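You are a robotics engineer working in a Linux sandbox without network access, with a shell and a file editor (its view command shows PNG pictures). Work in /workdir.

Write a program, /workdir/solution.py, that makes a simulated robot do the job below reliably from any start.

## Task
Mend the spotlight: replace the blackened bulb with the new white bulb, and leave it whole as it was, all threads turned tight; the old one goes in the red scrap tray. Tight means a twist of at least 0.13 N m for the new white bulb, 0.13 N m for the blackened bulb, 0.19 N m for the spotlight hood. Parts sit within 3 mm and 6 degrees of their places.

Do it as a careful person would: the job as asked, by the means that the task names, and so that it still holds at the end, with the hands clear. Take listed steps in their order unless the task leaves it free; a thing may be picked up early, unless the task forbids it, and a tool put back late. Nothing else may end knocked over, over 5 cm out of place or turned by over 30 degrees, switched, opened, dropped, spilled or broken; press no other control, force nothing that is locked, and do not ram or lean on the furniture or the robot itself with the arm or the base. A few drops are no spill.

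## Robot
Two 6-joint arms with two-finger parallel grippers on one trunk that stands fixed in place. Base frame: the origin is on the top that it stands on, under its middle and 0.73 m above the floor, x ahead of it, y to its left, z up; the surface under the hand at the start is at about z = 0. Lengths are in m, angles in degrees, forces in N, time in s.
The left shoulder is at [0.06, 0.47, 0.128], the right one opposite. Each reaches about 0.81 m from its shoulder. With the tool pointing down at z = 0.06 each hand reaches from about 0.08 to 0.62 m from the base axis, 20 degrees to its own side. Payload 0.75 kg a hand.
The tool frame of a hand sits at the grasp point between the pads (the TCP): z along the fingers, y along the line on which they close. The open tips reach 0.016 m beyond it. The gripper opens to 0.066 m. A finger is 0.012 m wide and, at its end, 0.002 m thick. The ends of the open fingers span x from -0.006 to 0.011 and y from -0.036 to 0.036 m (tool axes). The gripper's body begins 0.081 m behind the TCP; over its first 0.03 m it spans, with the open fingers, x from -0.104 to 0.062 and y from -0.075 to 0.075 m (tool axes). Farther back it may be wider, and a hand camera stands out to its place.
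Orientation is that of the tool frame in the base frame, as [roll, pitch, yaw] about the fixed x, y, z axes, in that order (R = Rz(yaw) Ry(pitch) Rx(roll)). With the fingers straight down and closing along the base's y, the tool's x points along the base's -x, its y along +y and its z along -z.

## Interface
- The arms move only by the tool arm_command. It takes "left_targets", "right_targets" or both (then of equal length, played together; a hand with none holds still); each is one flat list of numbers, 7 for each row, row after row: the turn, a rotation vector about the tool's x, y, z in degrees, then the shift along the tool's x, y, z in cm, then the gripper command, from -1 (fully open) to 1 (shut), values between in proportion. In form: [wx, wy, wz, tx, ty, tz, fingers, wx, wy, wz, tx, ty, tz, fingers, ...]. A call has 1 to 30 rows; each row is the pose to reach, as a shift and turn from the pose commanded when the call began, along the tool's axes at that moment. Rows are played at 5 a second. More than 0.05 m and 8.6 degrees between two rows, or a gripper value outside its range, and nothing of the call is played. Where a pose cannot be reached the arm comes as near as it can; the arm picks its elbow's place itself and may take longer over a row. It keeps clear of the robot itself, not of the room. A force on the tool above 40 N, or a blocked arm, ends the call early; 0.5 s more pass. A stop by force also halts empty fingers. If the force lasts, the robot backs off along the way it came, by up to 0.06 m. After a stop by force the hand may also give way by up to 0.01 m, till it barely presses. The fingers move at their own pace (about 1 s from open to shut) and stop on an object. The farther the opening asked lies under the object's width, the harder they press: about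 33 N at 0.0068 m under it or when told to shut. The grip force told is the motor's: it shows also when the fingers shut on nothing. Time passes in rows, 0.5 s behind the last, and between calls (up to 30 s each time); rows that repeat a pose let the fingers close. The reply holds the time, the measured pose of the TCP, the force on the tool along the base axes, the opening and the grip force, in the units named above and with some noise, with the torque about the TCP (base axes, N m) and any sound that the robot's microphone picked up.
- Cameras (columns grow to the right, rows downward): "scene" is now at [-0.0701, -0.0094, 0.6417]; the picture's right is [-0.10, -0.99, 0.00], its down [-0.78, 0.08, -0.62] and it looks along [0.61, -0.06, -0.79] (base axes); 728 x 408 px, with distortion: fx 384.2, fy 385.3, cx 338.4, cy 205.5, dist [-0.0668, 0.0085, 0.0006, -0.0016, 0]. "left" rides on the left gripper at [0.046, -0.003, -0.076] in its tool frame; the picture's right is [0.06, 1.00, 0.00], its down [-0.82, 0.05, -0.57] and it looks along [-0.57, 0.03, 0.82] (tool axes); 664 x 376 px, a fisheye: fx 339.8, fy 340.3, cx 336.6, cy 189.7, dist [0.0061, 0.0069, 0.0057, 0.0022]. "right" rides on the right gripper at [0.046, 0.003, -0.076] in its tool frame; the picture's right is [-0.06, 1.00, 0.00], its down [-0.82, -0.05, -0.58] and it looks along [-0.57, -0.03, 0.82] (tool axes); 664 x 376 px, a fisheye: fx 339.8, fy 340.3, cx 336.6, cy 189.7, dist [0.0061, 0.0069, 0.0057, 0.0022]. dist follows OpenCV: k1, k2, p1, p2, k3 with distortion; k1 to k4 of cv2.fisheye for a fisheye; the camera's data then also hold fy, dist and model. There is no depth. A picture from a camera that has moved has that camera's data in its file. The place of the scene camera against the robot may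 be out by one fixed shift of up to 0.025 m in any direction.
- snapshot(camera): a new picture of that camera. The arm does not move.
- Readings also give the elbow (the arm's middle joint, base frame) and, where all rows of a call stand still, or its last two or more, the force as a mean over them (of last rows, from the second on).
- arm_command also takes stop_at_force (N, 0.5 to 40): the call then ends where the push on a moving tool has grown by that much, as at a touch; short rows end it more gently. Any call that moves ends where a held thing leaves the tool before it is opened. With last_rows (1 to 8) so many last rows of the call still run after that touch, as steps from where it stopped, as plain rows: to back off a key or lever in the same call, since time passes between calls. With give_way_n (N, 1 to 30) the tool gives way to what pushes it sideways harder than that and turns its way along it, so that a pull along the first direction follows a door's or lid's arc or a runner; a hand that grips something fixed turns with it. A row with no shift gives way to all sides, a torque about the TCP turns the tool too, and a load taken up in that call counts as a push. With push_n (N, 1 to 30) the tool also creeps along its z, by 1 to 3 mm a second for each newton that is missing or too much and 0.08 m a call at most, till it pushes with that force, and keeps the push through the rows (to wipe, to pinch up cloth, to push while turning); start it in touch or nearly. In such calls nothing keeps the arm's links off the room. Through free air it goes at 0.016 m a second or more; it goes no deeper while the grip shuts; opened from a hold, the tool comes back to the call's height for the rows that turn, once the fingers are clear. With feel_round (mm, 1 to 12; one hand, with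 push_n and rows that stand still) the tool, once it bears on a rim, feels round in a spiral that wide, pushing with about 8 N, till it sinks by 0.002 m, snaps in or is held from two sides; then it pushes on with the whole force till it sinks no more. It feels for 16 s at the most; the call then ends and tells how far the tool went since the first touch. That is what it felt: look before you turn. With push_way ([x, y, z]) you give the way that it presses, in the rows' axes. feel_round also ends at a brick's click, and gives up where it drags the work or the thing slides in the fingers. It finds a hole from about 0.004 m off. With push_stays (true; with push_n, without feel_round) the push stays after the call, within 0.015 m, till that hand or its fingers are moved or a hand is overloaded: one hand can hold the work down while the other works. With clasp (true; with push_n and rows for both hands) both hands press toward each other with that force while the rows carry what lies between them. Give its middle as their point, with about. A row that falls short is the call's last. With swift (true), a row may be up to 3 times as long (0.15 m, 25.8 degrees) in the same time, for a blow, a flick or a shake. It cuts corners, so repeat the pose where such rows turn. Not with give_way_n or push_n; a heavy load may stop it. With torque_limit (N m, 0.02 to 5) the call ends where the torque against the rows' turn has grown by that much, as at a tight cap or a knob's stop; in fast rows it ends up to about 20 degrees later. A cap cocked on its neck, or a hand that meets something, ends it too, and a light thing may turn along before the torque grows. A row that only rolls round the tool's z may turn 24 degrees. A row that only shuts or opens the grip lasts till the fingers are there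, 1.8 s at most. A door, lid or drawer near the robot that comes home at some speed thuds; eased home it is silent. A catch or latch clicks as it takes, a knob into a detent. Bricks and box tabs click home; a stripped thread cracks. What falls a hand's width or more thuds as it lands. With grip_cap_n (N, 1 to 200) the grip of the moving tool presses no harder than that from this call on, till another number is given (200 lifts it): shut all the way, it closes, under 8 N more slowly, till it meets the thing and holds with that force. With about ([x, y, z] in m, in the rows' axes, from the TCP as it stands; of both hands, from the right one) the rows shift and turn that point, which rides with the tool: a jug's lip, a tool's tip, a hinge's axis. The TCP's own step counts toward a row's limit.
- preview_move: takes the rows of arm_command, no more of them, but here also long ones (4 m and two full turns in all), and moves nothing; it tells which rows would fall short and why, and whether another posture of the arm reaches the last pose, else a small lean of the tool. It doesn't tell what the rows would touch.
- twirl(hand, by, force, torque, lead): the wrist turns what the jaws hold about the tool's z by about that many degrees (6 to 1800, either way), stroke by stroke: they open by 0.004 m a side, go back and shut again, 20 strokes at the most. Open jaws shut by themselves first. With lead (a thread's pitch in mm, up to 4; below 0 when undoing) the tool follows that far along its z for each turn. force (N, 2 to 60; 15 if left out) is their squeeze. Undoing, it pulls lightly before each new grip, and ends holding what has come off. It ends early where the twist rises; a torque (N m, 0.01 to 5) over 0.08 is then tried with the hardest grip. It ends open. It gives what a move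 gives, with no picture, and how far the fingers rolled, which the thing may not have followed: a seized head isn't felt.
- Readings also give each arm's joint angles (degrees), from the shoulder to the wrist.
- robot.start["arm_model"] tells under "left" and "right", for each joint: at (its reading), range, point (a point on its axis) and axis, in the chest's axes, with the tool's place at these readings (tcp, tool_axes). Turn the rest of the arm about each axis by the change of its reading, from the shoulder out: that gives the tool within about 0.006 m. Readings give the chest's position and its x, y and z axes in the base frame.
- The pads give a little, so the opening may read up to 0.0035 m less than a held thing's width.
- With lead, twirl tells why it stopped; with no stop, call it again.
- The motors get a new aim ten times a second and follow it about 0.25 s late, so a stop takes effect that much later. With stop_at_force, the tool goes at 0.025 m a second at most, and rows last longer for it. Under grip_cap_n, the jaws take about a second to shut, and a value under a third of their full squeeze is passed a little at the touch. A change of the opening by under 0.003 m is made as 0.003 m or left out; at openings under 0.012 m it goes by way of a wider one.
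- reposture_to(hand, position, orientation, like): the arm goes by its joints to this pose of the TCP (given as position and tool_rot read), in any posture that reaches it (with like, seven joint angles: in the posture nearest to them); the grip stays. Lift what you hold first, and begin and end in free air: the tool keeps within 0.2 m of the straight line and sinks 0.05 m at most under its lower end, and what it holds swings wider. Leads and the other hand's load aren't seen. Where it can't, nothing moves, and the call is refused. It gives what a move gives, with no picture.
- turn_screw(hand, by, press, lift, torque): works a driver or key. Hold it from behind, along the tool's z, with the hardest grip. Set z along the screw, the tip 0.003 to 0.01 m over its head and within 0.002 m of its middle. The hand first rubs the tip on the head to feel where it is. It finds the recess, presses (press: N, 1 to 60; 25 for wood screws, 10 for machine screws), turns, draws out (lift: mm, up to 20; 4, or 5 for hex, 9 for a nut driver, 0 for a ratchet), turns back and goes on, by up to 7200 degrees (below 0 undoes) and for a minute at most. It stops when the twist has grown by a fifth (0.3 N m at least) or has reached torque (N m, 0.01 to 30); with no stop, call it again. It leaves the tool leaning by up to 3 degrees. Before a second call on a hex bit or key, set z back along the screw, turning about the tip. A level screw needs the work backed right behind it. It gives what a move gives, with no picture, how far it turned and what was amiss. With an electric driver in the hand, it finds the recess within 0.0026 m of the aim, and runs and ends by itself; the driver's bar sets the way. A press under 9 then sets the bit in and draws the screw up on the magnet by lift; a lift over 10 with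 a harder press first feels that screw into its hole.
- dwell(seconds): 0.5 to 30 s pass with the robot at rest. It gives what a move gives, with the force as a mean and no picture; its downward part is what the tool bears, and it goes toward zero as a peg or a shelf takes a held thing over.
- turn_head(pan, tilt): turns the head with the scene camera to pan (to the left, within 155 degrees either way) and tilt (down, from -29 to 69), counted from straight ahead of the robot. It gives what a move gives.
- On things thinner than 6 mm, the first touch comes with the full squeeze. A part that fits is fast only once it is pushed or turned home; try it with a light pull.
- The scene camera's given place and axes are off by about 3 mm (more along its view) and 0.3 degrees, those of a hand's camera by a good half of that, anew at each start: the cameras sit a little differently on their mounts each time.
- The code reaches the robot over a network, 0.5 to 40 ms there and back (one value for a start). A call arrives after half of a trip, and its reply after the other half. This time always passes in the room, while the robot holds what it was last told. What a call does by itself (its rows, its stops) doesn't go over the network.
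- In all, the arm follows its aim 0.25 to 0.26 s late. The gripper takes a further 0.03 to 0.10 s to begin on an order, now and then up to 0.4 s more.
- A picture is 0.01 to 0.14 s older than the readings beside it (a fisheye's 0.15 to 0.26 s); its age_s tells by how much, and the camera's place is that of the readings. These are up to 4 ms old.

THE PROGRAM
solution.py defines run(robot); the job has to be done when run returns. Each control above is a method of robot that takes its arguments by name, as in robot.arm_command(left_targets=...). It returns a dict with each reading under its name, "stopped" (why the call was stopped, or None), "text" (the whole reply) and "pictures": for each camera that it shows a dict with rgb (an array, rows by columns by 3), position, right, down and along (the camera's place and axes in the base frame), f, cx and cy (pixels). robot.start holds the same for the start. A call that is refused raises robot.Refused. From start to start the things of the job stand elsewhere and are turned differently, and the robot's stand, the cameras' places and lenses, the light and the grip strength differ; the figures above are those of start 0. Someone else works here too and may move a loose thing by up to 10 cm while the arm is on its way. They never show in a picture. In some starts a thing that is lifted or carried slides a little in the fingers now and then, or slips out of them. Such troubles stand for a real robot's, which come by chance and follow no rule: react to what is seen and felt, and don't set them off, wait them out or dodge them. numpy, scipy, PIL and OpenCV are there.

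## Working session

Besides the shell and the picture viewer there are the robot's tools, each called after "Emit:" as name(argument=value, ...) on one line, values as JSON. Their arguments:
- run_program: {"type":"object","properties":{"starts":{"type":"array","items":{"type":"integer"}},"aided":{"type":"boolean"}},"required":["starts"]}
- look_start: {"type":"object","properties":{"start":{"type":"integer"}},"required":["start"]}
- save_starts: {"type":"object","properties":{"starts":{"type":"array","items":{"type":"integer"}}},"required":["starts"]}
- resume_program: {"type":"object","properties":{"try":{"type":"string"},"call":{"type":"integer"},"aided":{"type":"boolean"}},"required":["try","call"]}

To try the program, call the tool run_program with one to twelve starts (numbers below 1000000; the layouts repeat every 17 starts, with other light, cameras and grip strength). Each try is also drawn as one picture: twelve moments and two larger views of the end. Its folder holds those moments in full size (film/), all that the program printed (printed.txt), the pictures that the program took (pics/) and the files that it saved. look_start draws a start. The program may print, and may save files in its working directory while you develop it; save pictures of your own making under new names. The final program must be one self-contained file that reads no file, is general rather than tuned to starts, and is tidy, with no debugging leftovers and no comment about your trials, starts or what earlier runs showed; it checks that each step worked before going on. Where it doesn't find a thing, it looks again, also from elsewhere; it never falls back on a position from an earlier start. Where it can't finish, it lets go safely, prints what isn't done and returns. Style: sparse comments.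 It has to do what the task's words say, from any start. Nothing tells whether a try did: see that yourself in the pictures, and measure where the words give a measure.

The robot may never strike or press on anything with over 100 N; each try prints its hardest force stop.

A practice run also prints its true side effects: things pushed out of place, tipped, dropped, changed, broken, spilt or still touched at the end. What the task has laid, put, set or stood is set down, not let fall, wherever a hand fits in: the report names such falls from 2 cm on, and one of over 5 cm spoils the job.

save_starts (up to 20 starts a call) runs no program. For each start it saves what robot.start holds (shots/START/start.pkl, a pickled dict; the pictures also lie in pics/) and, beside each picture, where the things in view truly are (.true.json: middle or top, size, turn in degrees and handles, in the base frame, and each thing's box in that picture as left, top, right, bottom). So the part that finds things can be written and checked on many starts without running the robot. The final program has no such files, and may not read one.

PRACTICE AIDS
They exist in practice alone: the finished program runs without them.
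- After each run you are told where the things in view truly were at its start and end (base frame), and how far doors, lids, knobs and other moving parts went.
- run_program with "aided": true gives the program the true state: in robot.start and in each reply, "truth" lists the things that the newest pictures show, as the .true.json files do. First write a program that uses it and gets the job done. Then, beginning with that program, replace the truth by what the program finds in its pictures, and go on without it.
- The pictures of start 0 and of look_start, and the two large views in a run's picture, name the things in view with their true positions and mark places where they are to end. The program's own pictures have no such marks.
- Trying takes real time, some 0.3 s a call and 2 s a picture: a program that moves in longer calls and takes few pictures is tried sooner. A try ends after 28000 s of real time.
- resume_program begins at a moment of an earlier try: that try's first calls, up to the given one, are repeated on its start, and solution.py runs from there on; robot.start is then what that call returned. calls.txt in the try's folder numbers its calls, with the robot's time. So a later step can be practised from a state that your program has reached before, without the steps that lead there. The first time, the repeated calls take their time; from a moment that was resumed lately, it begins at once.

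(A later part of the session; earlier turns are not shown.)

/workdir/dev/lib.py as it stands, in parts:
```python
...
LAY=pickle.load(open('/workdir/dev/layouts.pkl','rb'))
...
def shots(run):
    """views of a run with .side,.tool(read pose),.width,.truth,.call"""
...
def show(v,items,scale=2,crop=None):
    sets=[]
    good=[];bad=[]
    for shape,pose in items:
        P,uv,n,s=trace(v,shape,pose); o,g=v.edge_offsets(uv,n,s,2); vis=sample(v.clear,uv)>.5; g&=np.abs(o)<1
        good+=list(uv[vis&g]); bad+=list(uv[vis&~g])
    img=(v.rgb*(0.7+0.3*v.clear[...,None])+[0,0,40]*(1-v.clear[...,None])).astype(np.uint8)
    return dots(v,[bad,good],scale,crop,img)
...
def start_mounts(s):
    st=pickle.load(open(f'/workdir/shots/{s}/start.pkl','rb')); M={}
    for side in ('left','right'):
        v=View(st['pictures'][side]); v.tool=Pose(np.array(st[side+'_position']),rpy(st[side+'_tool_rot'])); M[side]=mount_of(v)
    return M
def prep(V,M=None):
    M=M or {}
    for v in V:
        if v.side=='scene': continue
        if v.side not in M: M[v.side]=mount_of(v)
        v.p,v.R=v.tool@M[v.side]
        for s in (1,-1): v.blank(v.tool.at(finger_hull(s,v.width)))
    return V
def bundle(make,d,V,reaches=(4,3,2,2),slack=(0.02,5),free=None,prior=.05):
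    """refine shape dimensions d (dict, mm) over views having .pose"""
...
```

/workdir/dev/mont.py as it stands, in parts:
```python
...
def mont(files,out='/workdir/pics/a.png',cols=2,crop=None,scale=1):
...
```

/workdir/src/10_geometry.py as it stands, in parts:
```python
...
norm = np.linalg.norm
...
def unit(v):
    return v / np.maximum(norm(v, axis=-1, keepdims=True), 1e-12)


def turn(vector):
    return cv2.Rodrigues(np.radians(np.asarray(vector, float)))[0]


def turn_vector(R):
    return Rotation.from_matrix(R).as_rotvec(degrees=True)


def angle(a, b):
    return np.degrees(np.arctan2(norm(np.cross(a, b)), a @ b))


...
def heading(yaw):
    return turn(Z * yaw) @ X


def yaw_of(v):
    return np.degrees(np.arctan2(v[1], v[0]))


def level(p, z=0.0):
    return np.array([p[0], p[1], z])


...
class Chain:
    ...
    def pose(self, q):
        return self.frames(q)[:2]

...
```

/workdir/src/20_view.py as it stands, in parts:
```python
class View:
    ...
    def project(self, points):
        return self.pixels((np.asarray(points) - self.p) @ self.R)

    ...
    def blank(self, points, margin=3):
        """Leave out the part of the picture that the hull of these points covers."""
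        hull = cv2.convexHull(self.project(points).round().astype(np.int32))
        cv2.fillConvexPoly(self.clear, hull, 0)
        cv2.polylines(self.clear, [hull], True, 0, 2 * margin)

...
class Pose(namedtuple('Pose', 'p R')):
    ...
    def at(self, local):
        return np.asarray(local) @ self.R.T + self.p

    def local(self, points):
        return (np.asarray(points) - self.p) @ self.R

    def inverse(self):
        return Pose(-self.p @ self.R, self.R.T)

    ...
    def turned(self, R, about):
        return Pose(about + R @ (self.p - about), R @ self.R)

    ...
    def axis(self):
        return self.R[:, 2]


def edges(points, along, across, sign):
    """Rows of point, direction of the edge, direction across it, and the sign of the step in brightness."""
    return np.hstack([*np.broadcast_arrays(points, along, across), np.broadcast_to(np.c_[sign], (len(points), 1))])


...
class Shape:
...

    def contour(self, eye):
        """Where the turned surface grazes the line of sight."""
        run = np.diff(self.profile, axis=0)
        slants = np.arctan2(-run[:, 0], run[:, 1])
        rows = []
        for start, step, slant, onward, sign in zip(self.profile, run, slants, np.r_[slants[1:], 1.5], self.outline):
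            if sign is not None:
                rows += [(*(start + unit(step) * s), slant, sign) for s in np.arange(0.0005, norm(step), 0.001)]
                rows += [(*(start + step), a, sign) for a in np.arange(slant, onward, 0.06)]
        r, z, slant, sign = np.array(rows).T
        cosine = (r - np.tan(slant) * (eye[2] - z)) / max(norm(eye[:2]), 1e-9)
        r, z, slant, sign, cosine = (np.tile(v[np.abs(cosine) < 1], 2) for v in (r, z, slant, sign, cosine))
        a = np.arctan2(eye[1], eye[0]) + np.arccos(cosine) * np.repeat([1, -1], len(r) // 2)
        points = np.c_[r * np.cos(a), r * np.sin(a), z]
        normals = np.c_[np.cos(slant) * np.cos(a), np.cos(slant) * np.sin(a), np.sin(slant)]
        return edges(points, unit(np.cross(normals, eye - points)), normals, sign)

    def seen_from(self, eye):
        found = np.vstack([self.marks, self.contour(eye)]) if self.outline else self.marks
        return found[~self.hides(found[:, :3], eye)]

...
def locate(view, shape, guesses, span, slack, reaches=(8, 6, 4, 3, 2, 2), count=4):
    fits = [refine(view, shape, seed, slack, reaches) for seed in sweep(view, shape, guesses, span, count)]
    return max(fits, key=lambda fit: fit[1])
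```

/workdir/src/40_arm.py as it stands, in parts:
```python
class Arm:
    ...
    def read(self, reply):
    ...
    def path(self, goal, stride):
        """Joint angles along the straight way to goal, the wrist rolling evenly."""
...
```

View /workdir/pics/a.png

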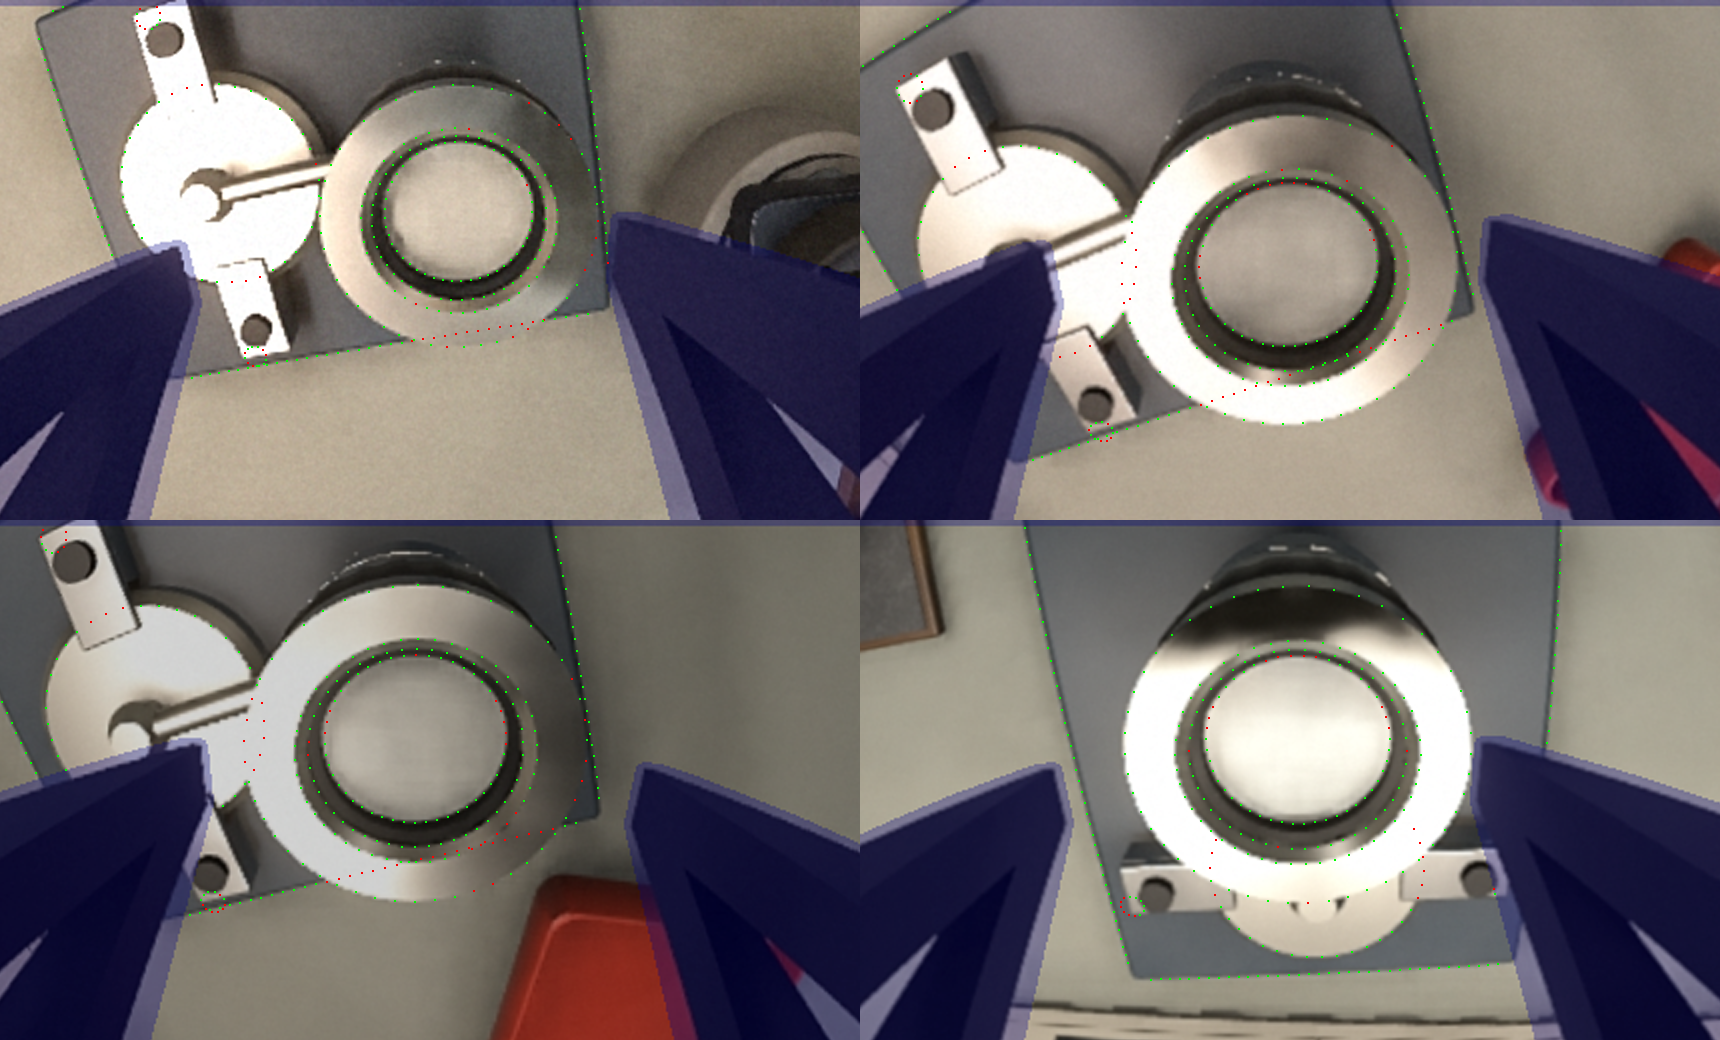

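```bash
cd /workdir && python3 - <<'E'
import re
p='src/20_view.py'; s=open(p).read()
a=s.index('def edges('); b=s.index('    def contour(')
s=s[:a]+'''def edges(points, along, across, sign, side=0):
    """Rows of point, direction of the edge, direction across it, the sign of the step in brightness,
    and the side from which the edge shows. 0 stands for either."""
    flags = np.ones((len(points), 1))
    return np.hstack([*np.broadcast_arrays(points, along, across), flags * np.c_[sign], flags * side])


def circle(count):
    a = np.linspace(0, 2 * np.pi, count, endpoint=False)
    return np.c_[np.cos(a), np.sin(a), 0 * a]


def ring(radius, z, sign, side=0, count=48, centre=(0, 0), across=None):
    out = circle(count)
    return edges(level(centre, z) + radius * out, np.cross(Z, out), out if across is None else across, sign, side)


def line(a, b, across, sign, count, side=0):
    a, b = np.array(a, float), np.array(b, float)
    return edges(a + np.linspace(0.05, 0.95, count)[:, None] * (b - a), unit(b - a), across, sign, side)


class Shape:
    """A thing's visible edges, and the profile (radius, z) that is turned about its z axis."""

    def __init__(self, profile, marks, outline=None):
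        self.profile, self.marks, self.outline = np.array(profile, float), np.vstack(marks), outline
        self.radius, self.height = self.profile.max(0)

    def hides(self, points, eye):
        sight = unit(eye - points)
        nearest = -(points[:, :2] * sight[:, :2]).sum(1) / ((sight[:, :2] ** 2).sum(1) + 1e-12)
        levels = (self.profile[:, 1] - points[:, 2:]) / (sight[:, 2:] + 1e-12)
        far = np.clip(np.c_[nearest, levels - 1e-5, levels + 1e-5], 0.001, norm(eye - points, axis=1)[:, None])
        on = points[:, None] + sight[:, None] * far[..., None]
        radius = np.interp(on[..., 2], self.profile[:, 1], self.profile[:, 0], 0, 0)
        return (norm(on[..., :2], axis=-1) < radius - 0.0002).any(1)

'''+s[b:]
s=s.replace('''        return found[~self.hides(found[:, :3], eye)]''','''        facing = ((eye - found[:, :3]) * found[:, 6:9]).sum(1) * found[:, 10] >= 0
        return found[facing & ~self.hides(found[:, :3], eye)]''')
open(p,'w').write(s)
E
cat > dev/b2.py <<'E'
from lib import *
def base(d):
    x0,x1,h=d['px']-d['pw'],d['px']+d['pw'],.08
    m=[]
    for z,side in ((.009,-1),(d['nz'],1)):
        m+=[line((x0,h,z),(x1,h,z),Y,1,40,side),line((x0,-h,z),(x1,-h,z),-Y,1,40,side),line((x0,-h,z),(x0,h,z),-X,1,36,side),line((x1,-h,z),(x1,h,z),X,1,36,side)]
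    return m+[ring(d['sr'],d['sz'],0,-1,20,(d['sx'],s*d['sy'])) for s in (1,-1)]+[ring(d['fr'],d['fz'],0,0,40,(d['fx'],0))]
def make(d):
    m=base(d)+[ring(d['r1'],d['z1'],0),ring(d['r2'],d['z1'],0),ring(d['r3'],d['z3'],1),ring(d['r4'],d['z4'],-1,-1),ring(d['r5'],d['z5'],-1,1)]
    return Shape([(.0288,.01),(.0288,.1035),(0,.1036),(0,.11)],m)
d=dict(px=45,pw=95,nz=0,r1=29,z1=111,r2=20.35,r3=18.35,z3=109,r4=16,z4=104,r5=16,z5=107,sr=6.5,sz=37,sx=82,sy=52,fr=36.2,fz=24,fx=81.8)
if __name__=='__main__':
  S=make({k:x/1000 for k,x in d.items()})
  V=[]
  for s in (1,3,4,7,8,9,11,12,14,15):
    T=LAY[s]; g=Pose(level(T['spotlight hood']['centre']),turn(Z*(T['swivel spotlight']['yaw']+90)))
    for v in prep(shots(f'015_start{s}'))[3:7:2]: v.guess=g; v.s=s; V.append(v)
  T=LAY[0]; g=Pose(level(T['spotlight hood']['centre']),turn(Z*(T['swivel spotlight']['yaw']+90)))
  for v in prep(shots('004'),start_mounts(0)):
    if v.side!='scene': v.guess=g; v.s=0; V.append(v)
  for v in V:
    gs=[v.guess.turned(turn([a,b,0]),v.guess.at(Z*.11)) for a in (-3,0,3) for b in (-3,0,3)]
    v.pose,v.sc=locate(v,S,gs,0.025,(0.02,5),(12,8,6,4,3,2))
  d=bundle(make,d,V,(5,4,3,2,2))
  S=make({k:x/1000 for k,x in d.items()})
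  for v in V[20:]:
    C=v.guess@v.pose.inverse(); tp=C@v.tool
    print(v.s,v.side,round(v.sc,2),'dp',(1000*(tp.p-v.tool.p)).round(1),'dR',turn_vector(C.R).round(1))
  mont([show(V[i],[(S,V[i].pose)],crop=(130,0,560,260)) for i in (0,20,33,26)])
E
cd dev && time python3 b2.py
```

```text
{'px': ((45.03), 0.14), 'pw': ((95.2), 0.05), 'nz': ((-13.42), 0.74), 'r1': ((29.13), 0.04), 'z1': ((110.68), 0.17), 'r2': ((20.44), 0.03), 'r3': ((18.44), 0.03), 'z3': ((108.61), 0.17), 'r4': ((16.46), 4.47), 'z4': ((102.46), 4.47), 'r5': ((16.65), 0.04), 'z5': ((106.99), 0.2), 'sr': ((7.51), 0.13), 'sz': ((31.48), 0.29), 'sx': ((82.52), 0.18), 'sy': ((52.62), 0.12), 'fr': ((36.38), 0.05), 'fz': ((23.41), 0.21), 'fx': ((82.37), 0.14)} res 0.25 share [0.76 0.82 0.88]
0 right 0.83 dp [ 4.2 -0.9 -0.4] dR [-1.3 -1.7  2.4]
0 right 0.82 dp [ 3.6 -0.9 -1.4] dR [-1.4 -1.9  2.6]
0 right 0.96 dp [ 3.  -0.9 -0.9] dR [-1.6 -1.7  2.5]
0 right 0.91 dp [ 2.9 -0.8 -0.9] dR [-1.5 -1.6  2.5]
0 right 0.85 dp [ 2.8 -0.8 -0.8] dR [-1.6 -1.3  2.5]
0 right 0.84 dp [ 3.1 -1.2 -0.1] dR [-2.1 -1.2  2.8]
0 right 0.76 dp [ 0.2 -1.2 -3. ] dR [-1.7 -1.6  3.1]
0 right 0.82 dp [ 2.1 -1.2 -0.7] dR [-1.9 -1.1  2.3]
0 right 0.9 dp [ 2.9 -0.9 -0.8] dR [-1.6 -1.3  2.6]
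0 right 0.88 dp [ 3.  -1.1 -0.8] dR [-1.7 -1.5  2.5]
0 right 0.95 dp [ 3.1 -0.9 -0.7] dR [-1.5 -1.5  2.6]
0 right 0.93 dp [ 3.  -1.  -0.8] dR [-1.6 -1.7  2.2]
0 left 0.85 dp [-4.4 -4.9  1.4] dR [-2.   0.9 -1.1]
0 left 0.78 dp [-4.  -4.9  0.4] dR [-2.   0.5 -1. ]
0 left 0.87 dp [-4.1 -5.6  0.9] dR [-2.   0.5 -0.7]
0 left 0.8 dp [-1.8 -4.2  4. ] dR [-2.1 -0.3 -0. ]
real	0m42.515s
user	0m34.425s
sys	0m8.275s
```

View /workdir/pics/a.png

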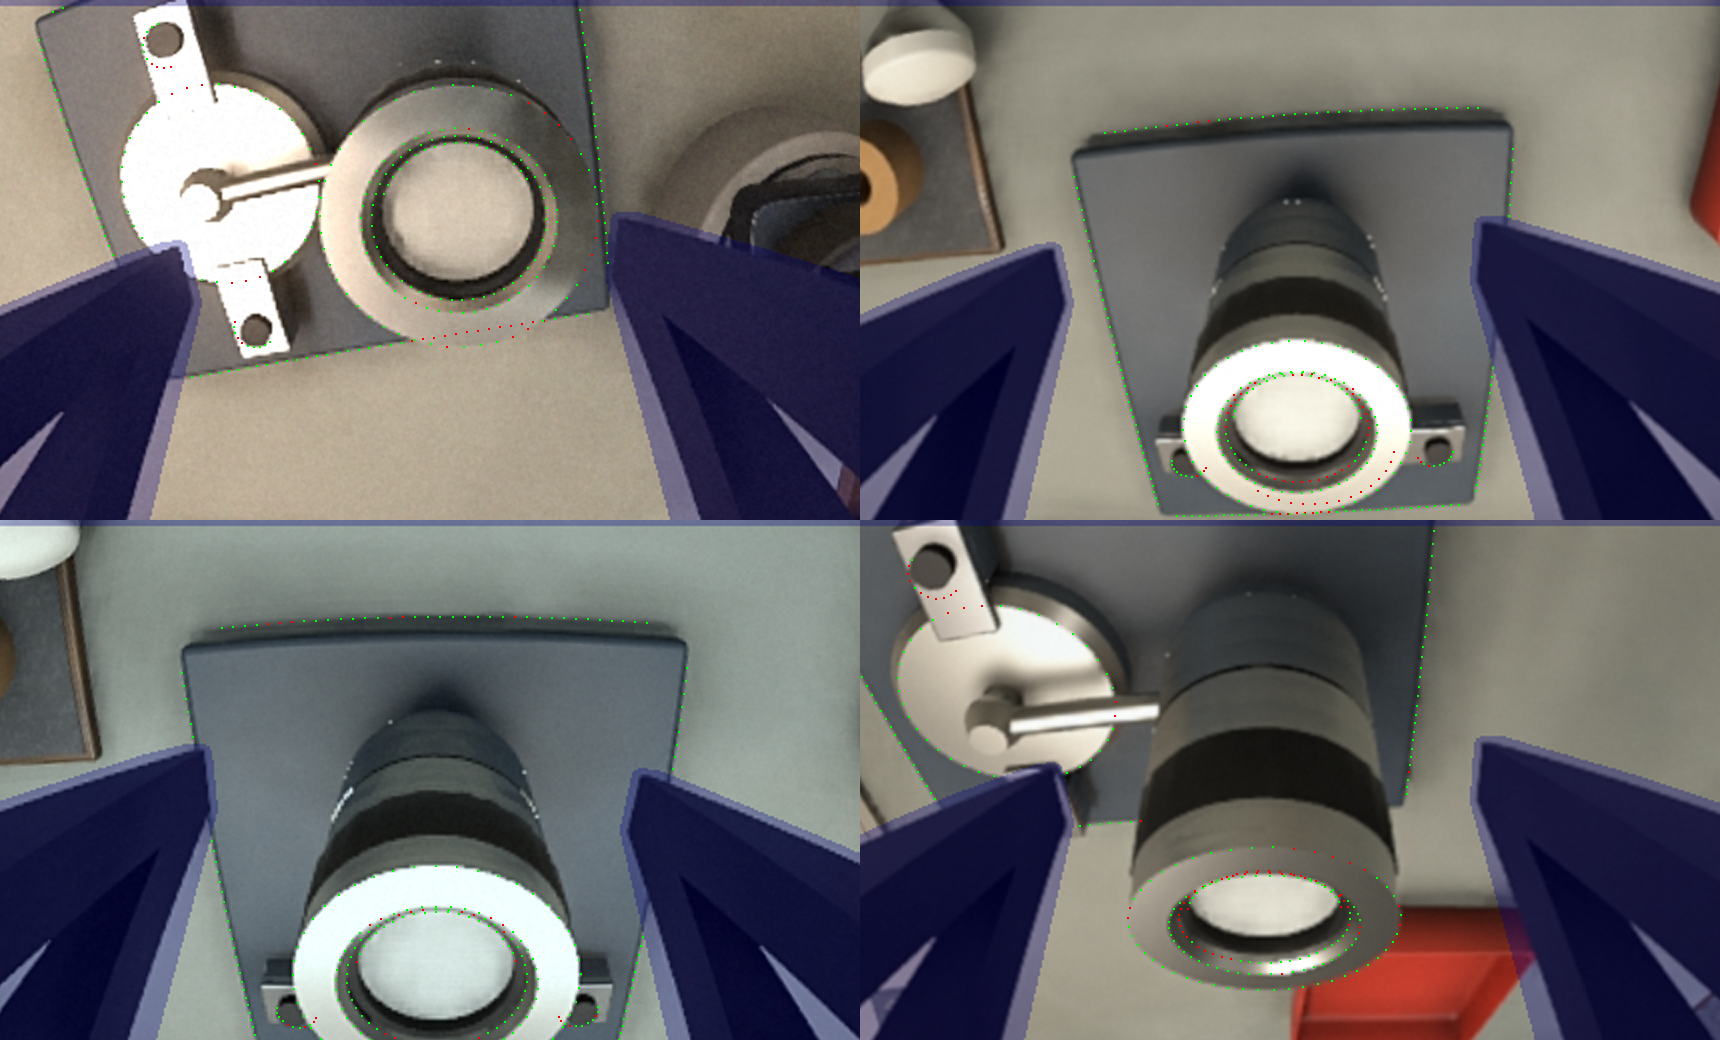

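```bash
cd /workdir && python3 - <<'E'
p='src/20_view.py'; s=open(p).read()
a=s.index('    def hides('); b=s.index('    def contour(')
s=s[:a]+'''    def holds(self, points):
        radius = np.interp(points[..., 2], self.profile[:, 1], self.profile[:, 0], 0, 0)
        return norm(points[..., :2], axis=-1) < radius - 0.0003

    def hides(self, points, eye):
        sight = unit(eye - points)
        nearest = -(points[:, :2] * sight[:, :2]).sum(1) / ((sight[:, :2] ** 2).sum(1) + 1e-12)
        levels = (self.profile[:, 1] - points[:, 2:]) / (sight[:, 2:] + 1e-12)
        far = np.clip(np.c_[nearest, levels - 1e-5, levels + 1e-5], 0.001, norm(eye - points, axis=1)[:, None])
        behind = self.holds(points[:, None] + sight[:, None] * far[..., None]).any(1)
        return np.where(self.holds(points), sight[:, 2] < 0.5, behind)

'''+s[b:]
open(p,'w').write(s)
E
cat > dev/b3.py <<'E'
from lib import *
mm=lambda d:{k:x/1000 for k,x in d.items()}
def base(d):
    x0,x1,h=-.0502,.140,.08
    m=[]
    for z,side,sg in ((.009,-1,1),(d.get('nz',.009),1,-1)):
        m+=[line((x0,h,z),(x1,h,z),Y-.2*Z,sg,40,side),line((x0,-h,z),(x1,-h,z),-Y-.2*Z,sg,40,side),line((x0,-h,z),(x0,h,z),-X-.2*Z,sg,36,side),line((x1,-h,z),(x1,h,z),X-.2*Z,sg,36,side)]
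    return m+[ring(.0363,.0237,0,0,40,(.082,0))]
def neck(d):
    return Shape([(.0288,.01),(.0288,.057),(.025,.058),(.025,.068)],base(d)+[ring(d['r1'],d['z1'],0),ring(d['r2'],d['z2'],0),ring(d['r3'],d['z3'],0),ring(d['r4'],d['z4'],0)])
def hood(d):
    return Shape([(.0288,0),(.0288,.051)],[ring(.029,.051,0),ring(d['r2'],.051,0),ring(d['r3'],d['z3'],0,-1),ring(d['r4'],d['z4'],1,0,across=Z),ring(d['r4'],d['z5'],-1,0,across=Z)])
def lens(d):
    return Shape([(.0245,0),(.0245,.039)],[ring(d['r1'],.039,1,-1),ring(d['r1'],.039,-1,1),ring(d['r2'],.039,-1,1),ring(d['r2'],.039,1,-1),ring(d['r3'],d['z3'],-1,-1)])
M=start_mounts(0); g=Pose(np.array([.288,-.046,0]),turn(Z*4))
CAL={'right':([3,-.9,-.8],[-1.55,-1.5,2.5]),'left':([-4.2,-5,.9],[-2,.6,-1])}
W={}
for r in ('007','010','013','014'):
    for v in prep(shots(r),M):
        if v.side=='scene': continue
        dp,dR=CAL[v.side]; t=Pose(v.tool.p+np.array(dp)/1000,turn(dR)@v.tool.R); v.tool=t; v.p,v.R=t@M[v.side]; W[r+'/'+os.path.basename(v.file)[:5]]=v
out=[]
V=[copy.deepcopy(W[k]) for k in ('010/221_l','010/226_l','007/111_r','010/211_l')]
V[2].blank(np.vstack([circle(24)*.02+[.288,-.046,z] for z in (.07,.087)]))
d=dict(nz=9,r1=29,z1=58,r2=25.3,z2=67,r3=21,z3=68,r4=23.7,z4=68)
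for v in V: v.pose=locate(v,Shape([(.029,.01),(.029,.068)],base({})),[g],.01,(.005,1))[0]
d=bundle(neck,d,V,(3,2,2),(0.004,1),prior=.5); out+=[show(v,[(neck(mm(d)),v.pose)],crop=(190,0,500,230)) for v in V[:3]]
V=[W[k] for k in ('007/043_r','007/049_r','007/068_r')]
d=dict(r2=20.35,r3=18.35,z3=49,r4=29,z4=41,z5=23)
for v,p in zip(V,(V[0].tool.p-Z*.045,V[1].tool.p-Z*.045,np.array([.364,-.247,0]))): v.pose=locate(v,hood(mm(d)),[Pose(p+Z*z,np.eye(3)) for z in (-.006,0,.006)],.01,(.005,3))[0]
d=bundle(hood,d,V,(6,4,3,2),(0.004,2),prior=.5); out+=[show(v,[(hood(mm(d)),v.pose)],crop=(190,30,500,260)) for v in V]
for v in V: print(v.pose.p,v.pose.axis,v.tool.local(v.pose.at(Z*.051)))
V=[W[k] for k in ('007/077_r','007/091_r','007/102_r')]
d=dict(r1=24.5,r2=16.3,r3=16.3,z3=35.5)
for v,p in zip(V,(np.array([.288,-.046,.068]),V[1].tool.p-Z*.04,np.array([.302,-.331,0]))): v.pose=locate(v,lens(mm(d)),[Pose(p+Z*z,np.eye(3)) for z in (-.006,0,.006)],.01,(.005,3))[0]
d=bundle(lens,d,V,(4,3,2),(0.004,2),free=['r2','r3','z3'],prior=.5); out+=[show(v,[(lens(mm(d)),v.pose)],crop=(190,30,500,260)) for v in V]
for v in V: print(v.pose.p,v.pose.axis,v.tool.local(v.pose.at(Z*.039)))
mont(out,cols=3)
E
cd dev && time python3 b3.py
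```

```text
{'nz': ((9.0), 1.41), 'r1': ((29.18), 0.06), 'z1': ((56.99), 0.18), 'r2': ((25.16), 0.06), 'z2': ((67.18), 0.17), 'r3': ((21.56), 0.07), 'z3': ((67.7), 0.2), 'r4': ((25.11), 0.06), 'z4': ((67.18), 0.16)} res 0.25 share [0.77 0.79 0.84]
{'r2': ((20.33), 0.04), 'r3': ((18.17), 0.09), 'z3': ((49.3), 0.16), 'r4': ((29.06), 0.12), 'z4': ((40.15), 0.49), 'z5': ((19.43), 0.62)} res 0.25 share [0.81 0.82 0.84]
[ 0.2881 -0.047   0.083 ] [-0.002   0.0138  0.9999] [-0.     -0.     -0.0091]
[ 0.2889 -0.0467  0.1306] [-0.002  0.009  1.   ] [-0.0001 -0.     -0.009 ]
[ 0.3664 -0.2462  0.0026] [-0.016  -0.0081  0.9998] [-0.0063 -0.0019  0.0323]
{'r2': ((16.49), 0.04), 'r3': ((16.54), 0.09), 'z3': ((35.21), 0.21)} res 0.0 share [0.87 0.88 0.89]
[ 0.288  -0.0471  0.0676] [-0.0002  0.0023  1.    ] [-0.0019  0.0006  0.0225]
[ 0.289  -0.0468  0.1102] [-0.0067 -0.0061  1.    ] [ 0.0003 -0.0001 -0.0017]
[ 0.3034 -0.3293  0.0012] [-0.0262 -0.009   0.9996] [-0.0029 -0.0018  0.0175]
real	0m3.851s
user	0m3.637s
sys	0m0.308s
```

View /workdir/pics/a.png

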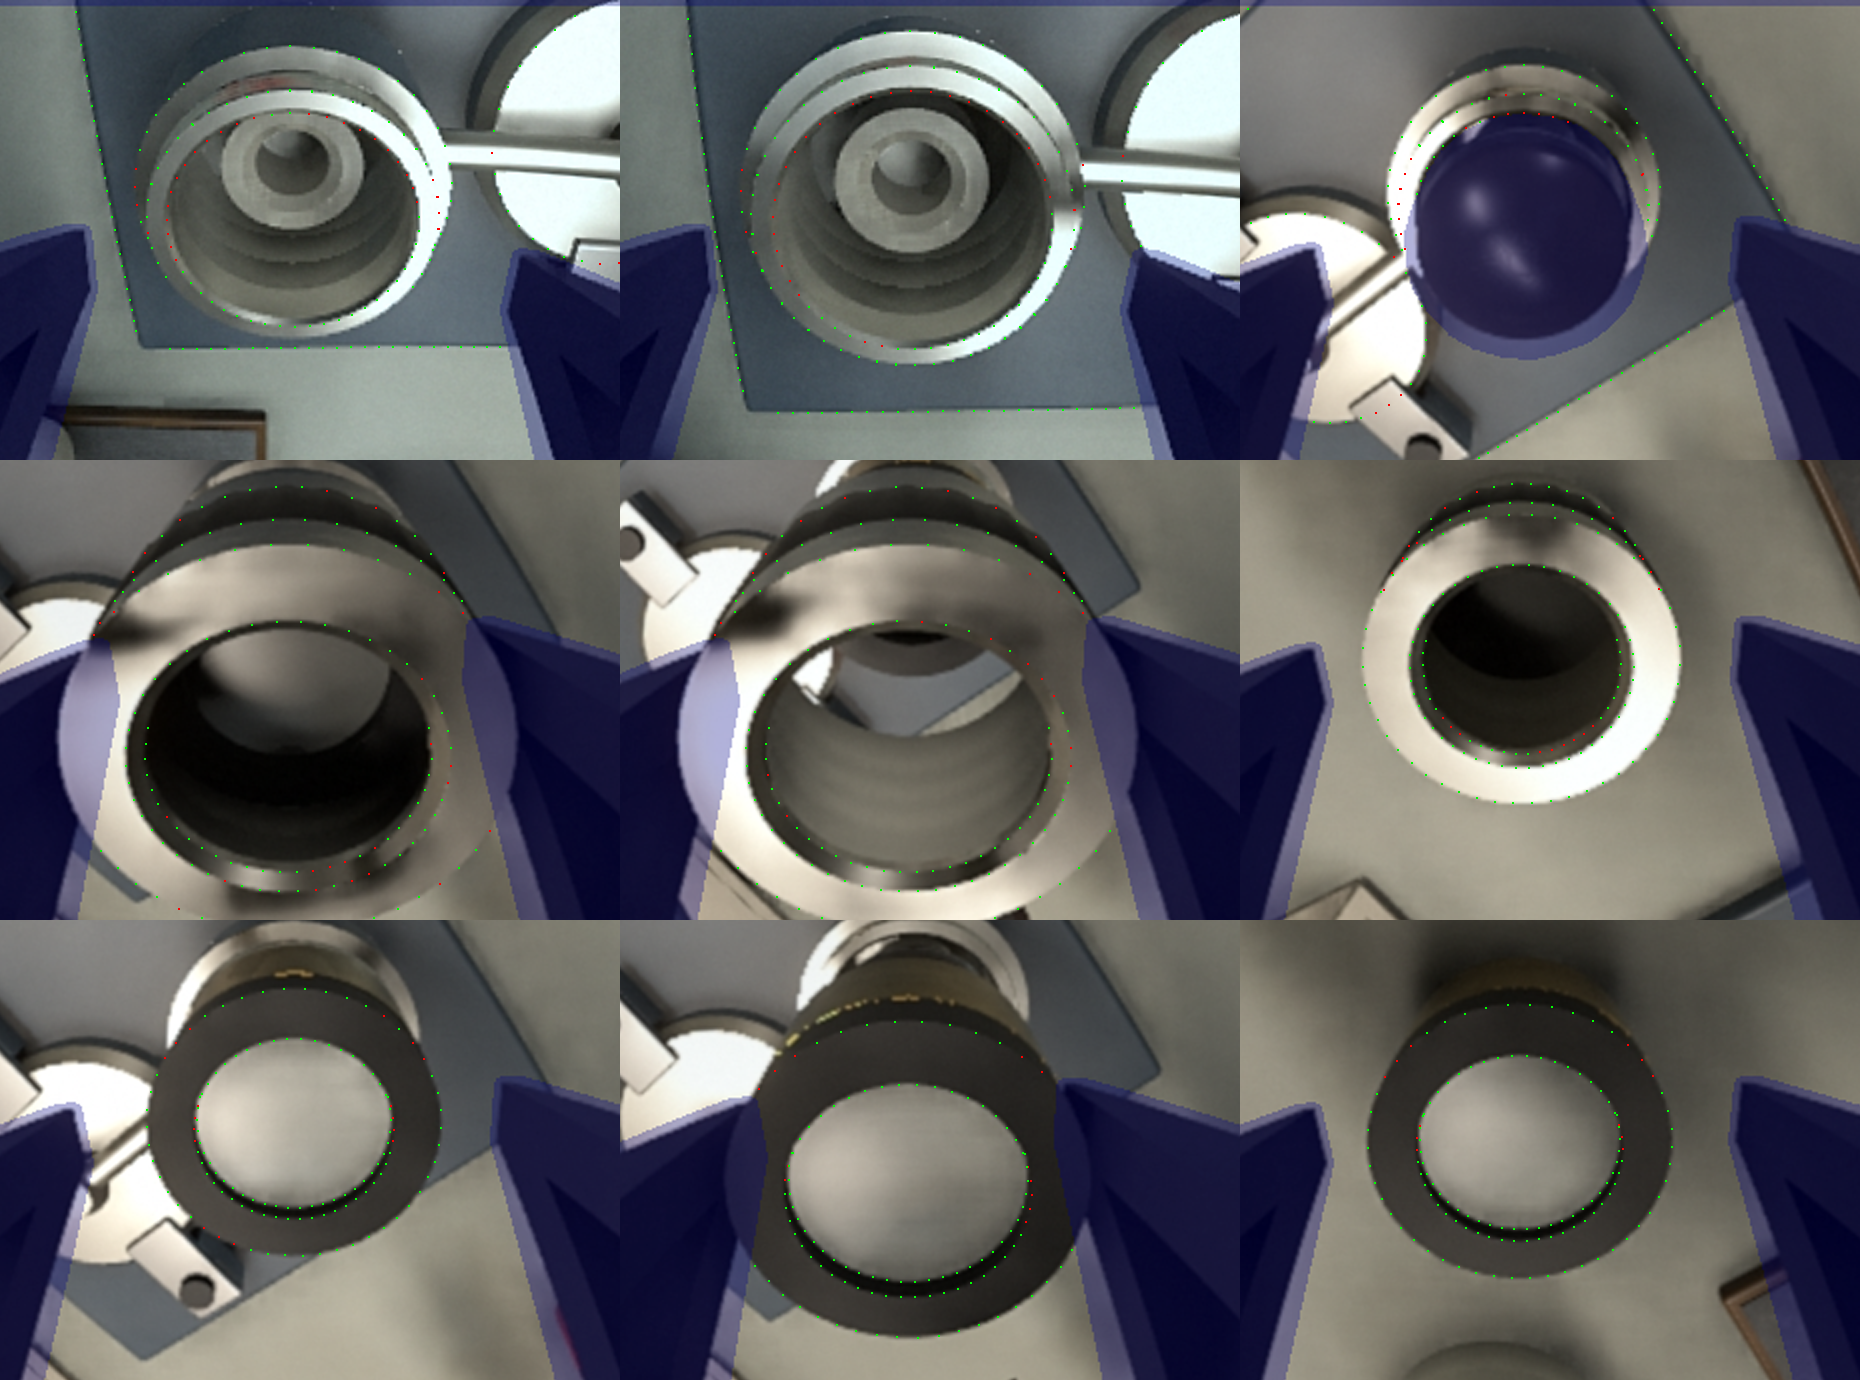

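```bash
cd /workdir && cat > dev/b4.py <<'E'
from lib import *
mm=lambda d:{k:x/1000 for k,x in d.items()}
def bulb(d):
    prof=[(d['r0'],0),(d['r1'],d['z1']),(d['r1'],.019),(d['r2'],.022),(d['r3'],d['z3']),(.0195,d['z4']),(.0195,d['z5']),(.0195,d['z6']),(d['r7'],d['z7']),(0,.064)]
    return Shape(prof,[ring(.0195,d['z5'],1,0,72,across=Z)],[0,0,None,0,0,0,-1,-1,-1])
d=dict(r0=3,r1=7,z1=4,r2=8,r3=9.5,z3=29,z4=45.5,z5=51,z6=58,r7=12,z7=62.5)
def lying(head,yaw,tilt=73):
    R=turn(Z*yaw)@turn(Y*tilt); return Pose(head-R[:,2]*.055,R)
S=bulb(mm(d)); V=[]
t=time.time()
for s in (1,3,4,7,8,9,11,12,14,15):
    c=np.array(LAY[s]['new white bulb']['centre'])
    for v in prep(shots(f'015_start{s}'))[8:]:
        gs=[lying(level(c,.023)+heading(y)*.022,y) for y in range(0,360,15)]
        v.pose,v.sc=locate(v,S,gs,.016,(.01,10),count=6); v.s=s
        print(s,round(v.sc,2),(1000*(v.pose.at(Z*.032)-c)).round(0),round(yaw_of(v.pose.axis)),round(angle(v.pose.axis,Z)),end=' | ')
        V.append(v)
    print(LAY[s]['new white bulb']['tilt'])
print(time.time()-t)
pickle.dump([v.pose[:] for v in V],open('/tmp/bp.pkl','wb'))
U=[v for v in V if v.sc>.45]
d=bundle(bulb,d,U,(4,3,3,2,2),(0.01,10),prior=.3)
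def crop(v):
    u=v.project(v.pose.at(Z*.035)); return (u[0]-75,u[1]-75,u[0]+75,u[1]+75)
mont([show(v,[(bulb(mm(d)),v.pose)],3,crop(v)) for v in V[2::3]][:12],cols=4)
E
cd dev && time python3 b4.py
```

```text
1 0.7 [-7. 14. -4.] 140 74 | 1 0.76 [-7. 12. -2.] 137 77 | 1 0.7 [-7. 10. -3.] 137 77 | 1 0.64 [-6. 10. -2.] 137 70 | 84
3 0.7 [ 8.  8. -7.] 30 63 | 3 0.81 [ 6.  6. -2.] 29 66 | 3 0.69 [ 3.  6. -2.] 29 67 | 3 0.67 [ 3.  5. -2.] 31 67 | 73
4 0.71 [ 1.  3. -3.] -94 69 | 4 0.7 [-1.  3. -4.] -92 68 | 4 0.73 [-1.  3. -3.] -91 66 | 4 0.66 [ 1.  1. -4.] -97 68 | 73
7 0.69 [ 3.  0. -6.] 166 69 | 7 0.69 [ -2.  -0. -11.] 165 66 | 7 0.74 [-3.  0. -8.] 164 67 | 7 0.72 [ 1. -1. -4.] 164 71 | 73
8 0.73 [-5. 11. -4.] -106 73 | 8 0.5 [-5.  9. -6.] -109 69 | 8 0.52 [-6.  8. -6.] -109 69 | 8 0.66 [-4.  6. -3.] -109 68 | 73
9 0.79 [-1. -1.  1.] -104 71 | 9 0.81 [-1. -3.  0.] -106 69 | 73
11 0.46 [  7. -11. -10.] 63 73 | 11 0.79 [ 5. -7. -3.] 54 70 | 11 0.68 [ 4. -8. -2.] 55 71 | 11 0.65 [ 5. -8. -4.] 60 68 | 73
12 0.58 [ 3.  3. -9.] 59 77 | 12 0.47 [ 5.  4. -1.] 76 73 | 12 0.43 [ 4.  3. -3.] 78 75 | 12 0.62 [ 4.  2. -7.] 66 69 | 62
14 0.55 [ 6.  5. -3.] 42 66 | 14 0.87 [ 2.  2. -5.] 38 69 | 14 0.5 [ 3.  3. -3.] 42 66 | 14 0.72 [ 3.  3. -4.] 40 67 | 73
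15 0.61 [12. -6. -4.] 73 80 | 15 0.65 [  9.  -2. -12.] 80 78 | 15 0.54 [10. -3. -2.] 95 80 | 15 0.55 [11. -3. -2.] 90 62 | 62
14.03966736793518
{'r0': ((0.21), 0.18), 'r1': ((6.63), 0.02), 'z1': ((4.23), 0.08), 'r2': ((7.1), 0.06), 'r3': ((9.14), 0.1), 'z3': ((29.23), 0.18), 'z4': ((44.58), 0.06), 'z5': ((49.6), 0.06), 'z6': ((57.17), 0.05), 'r7': ((12.19), 0.1), 'z7': ((62.11), 0.07)} res 0.25 share [0.42 0.51 0.75]
real	0m24.387s
user	0m24.274s
sys	0m0.208s
```

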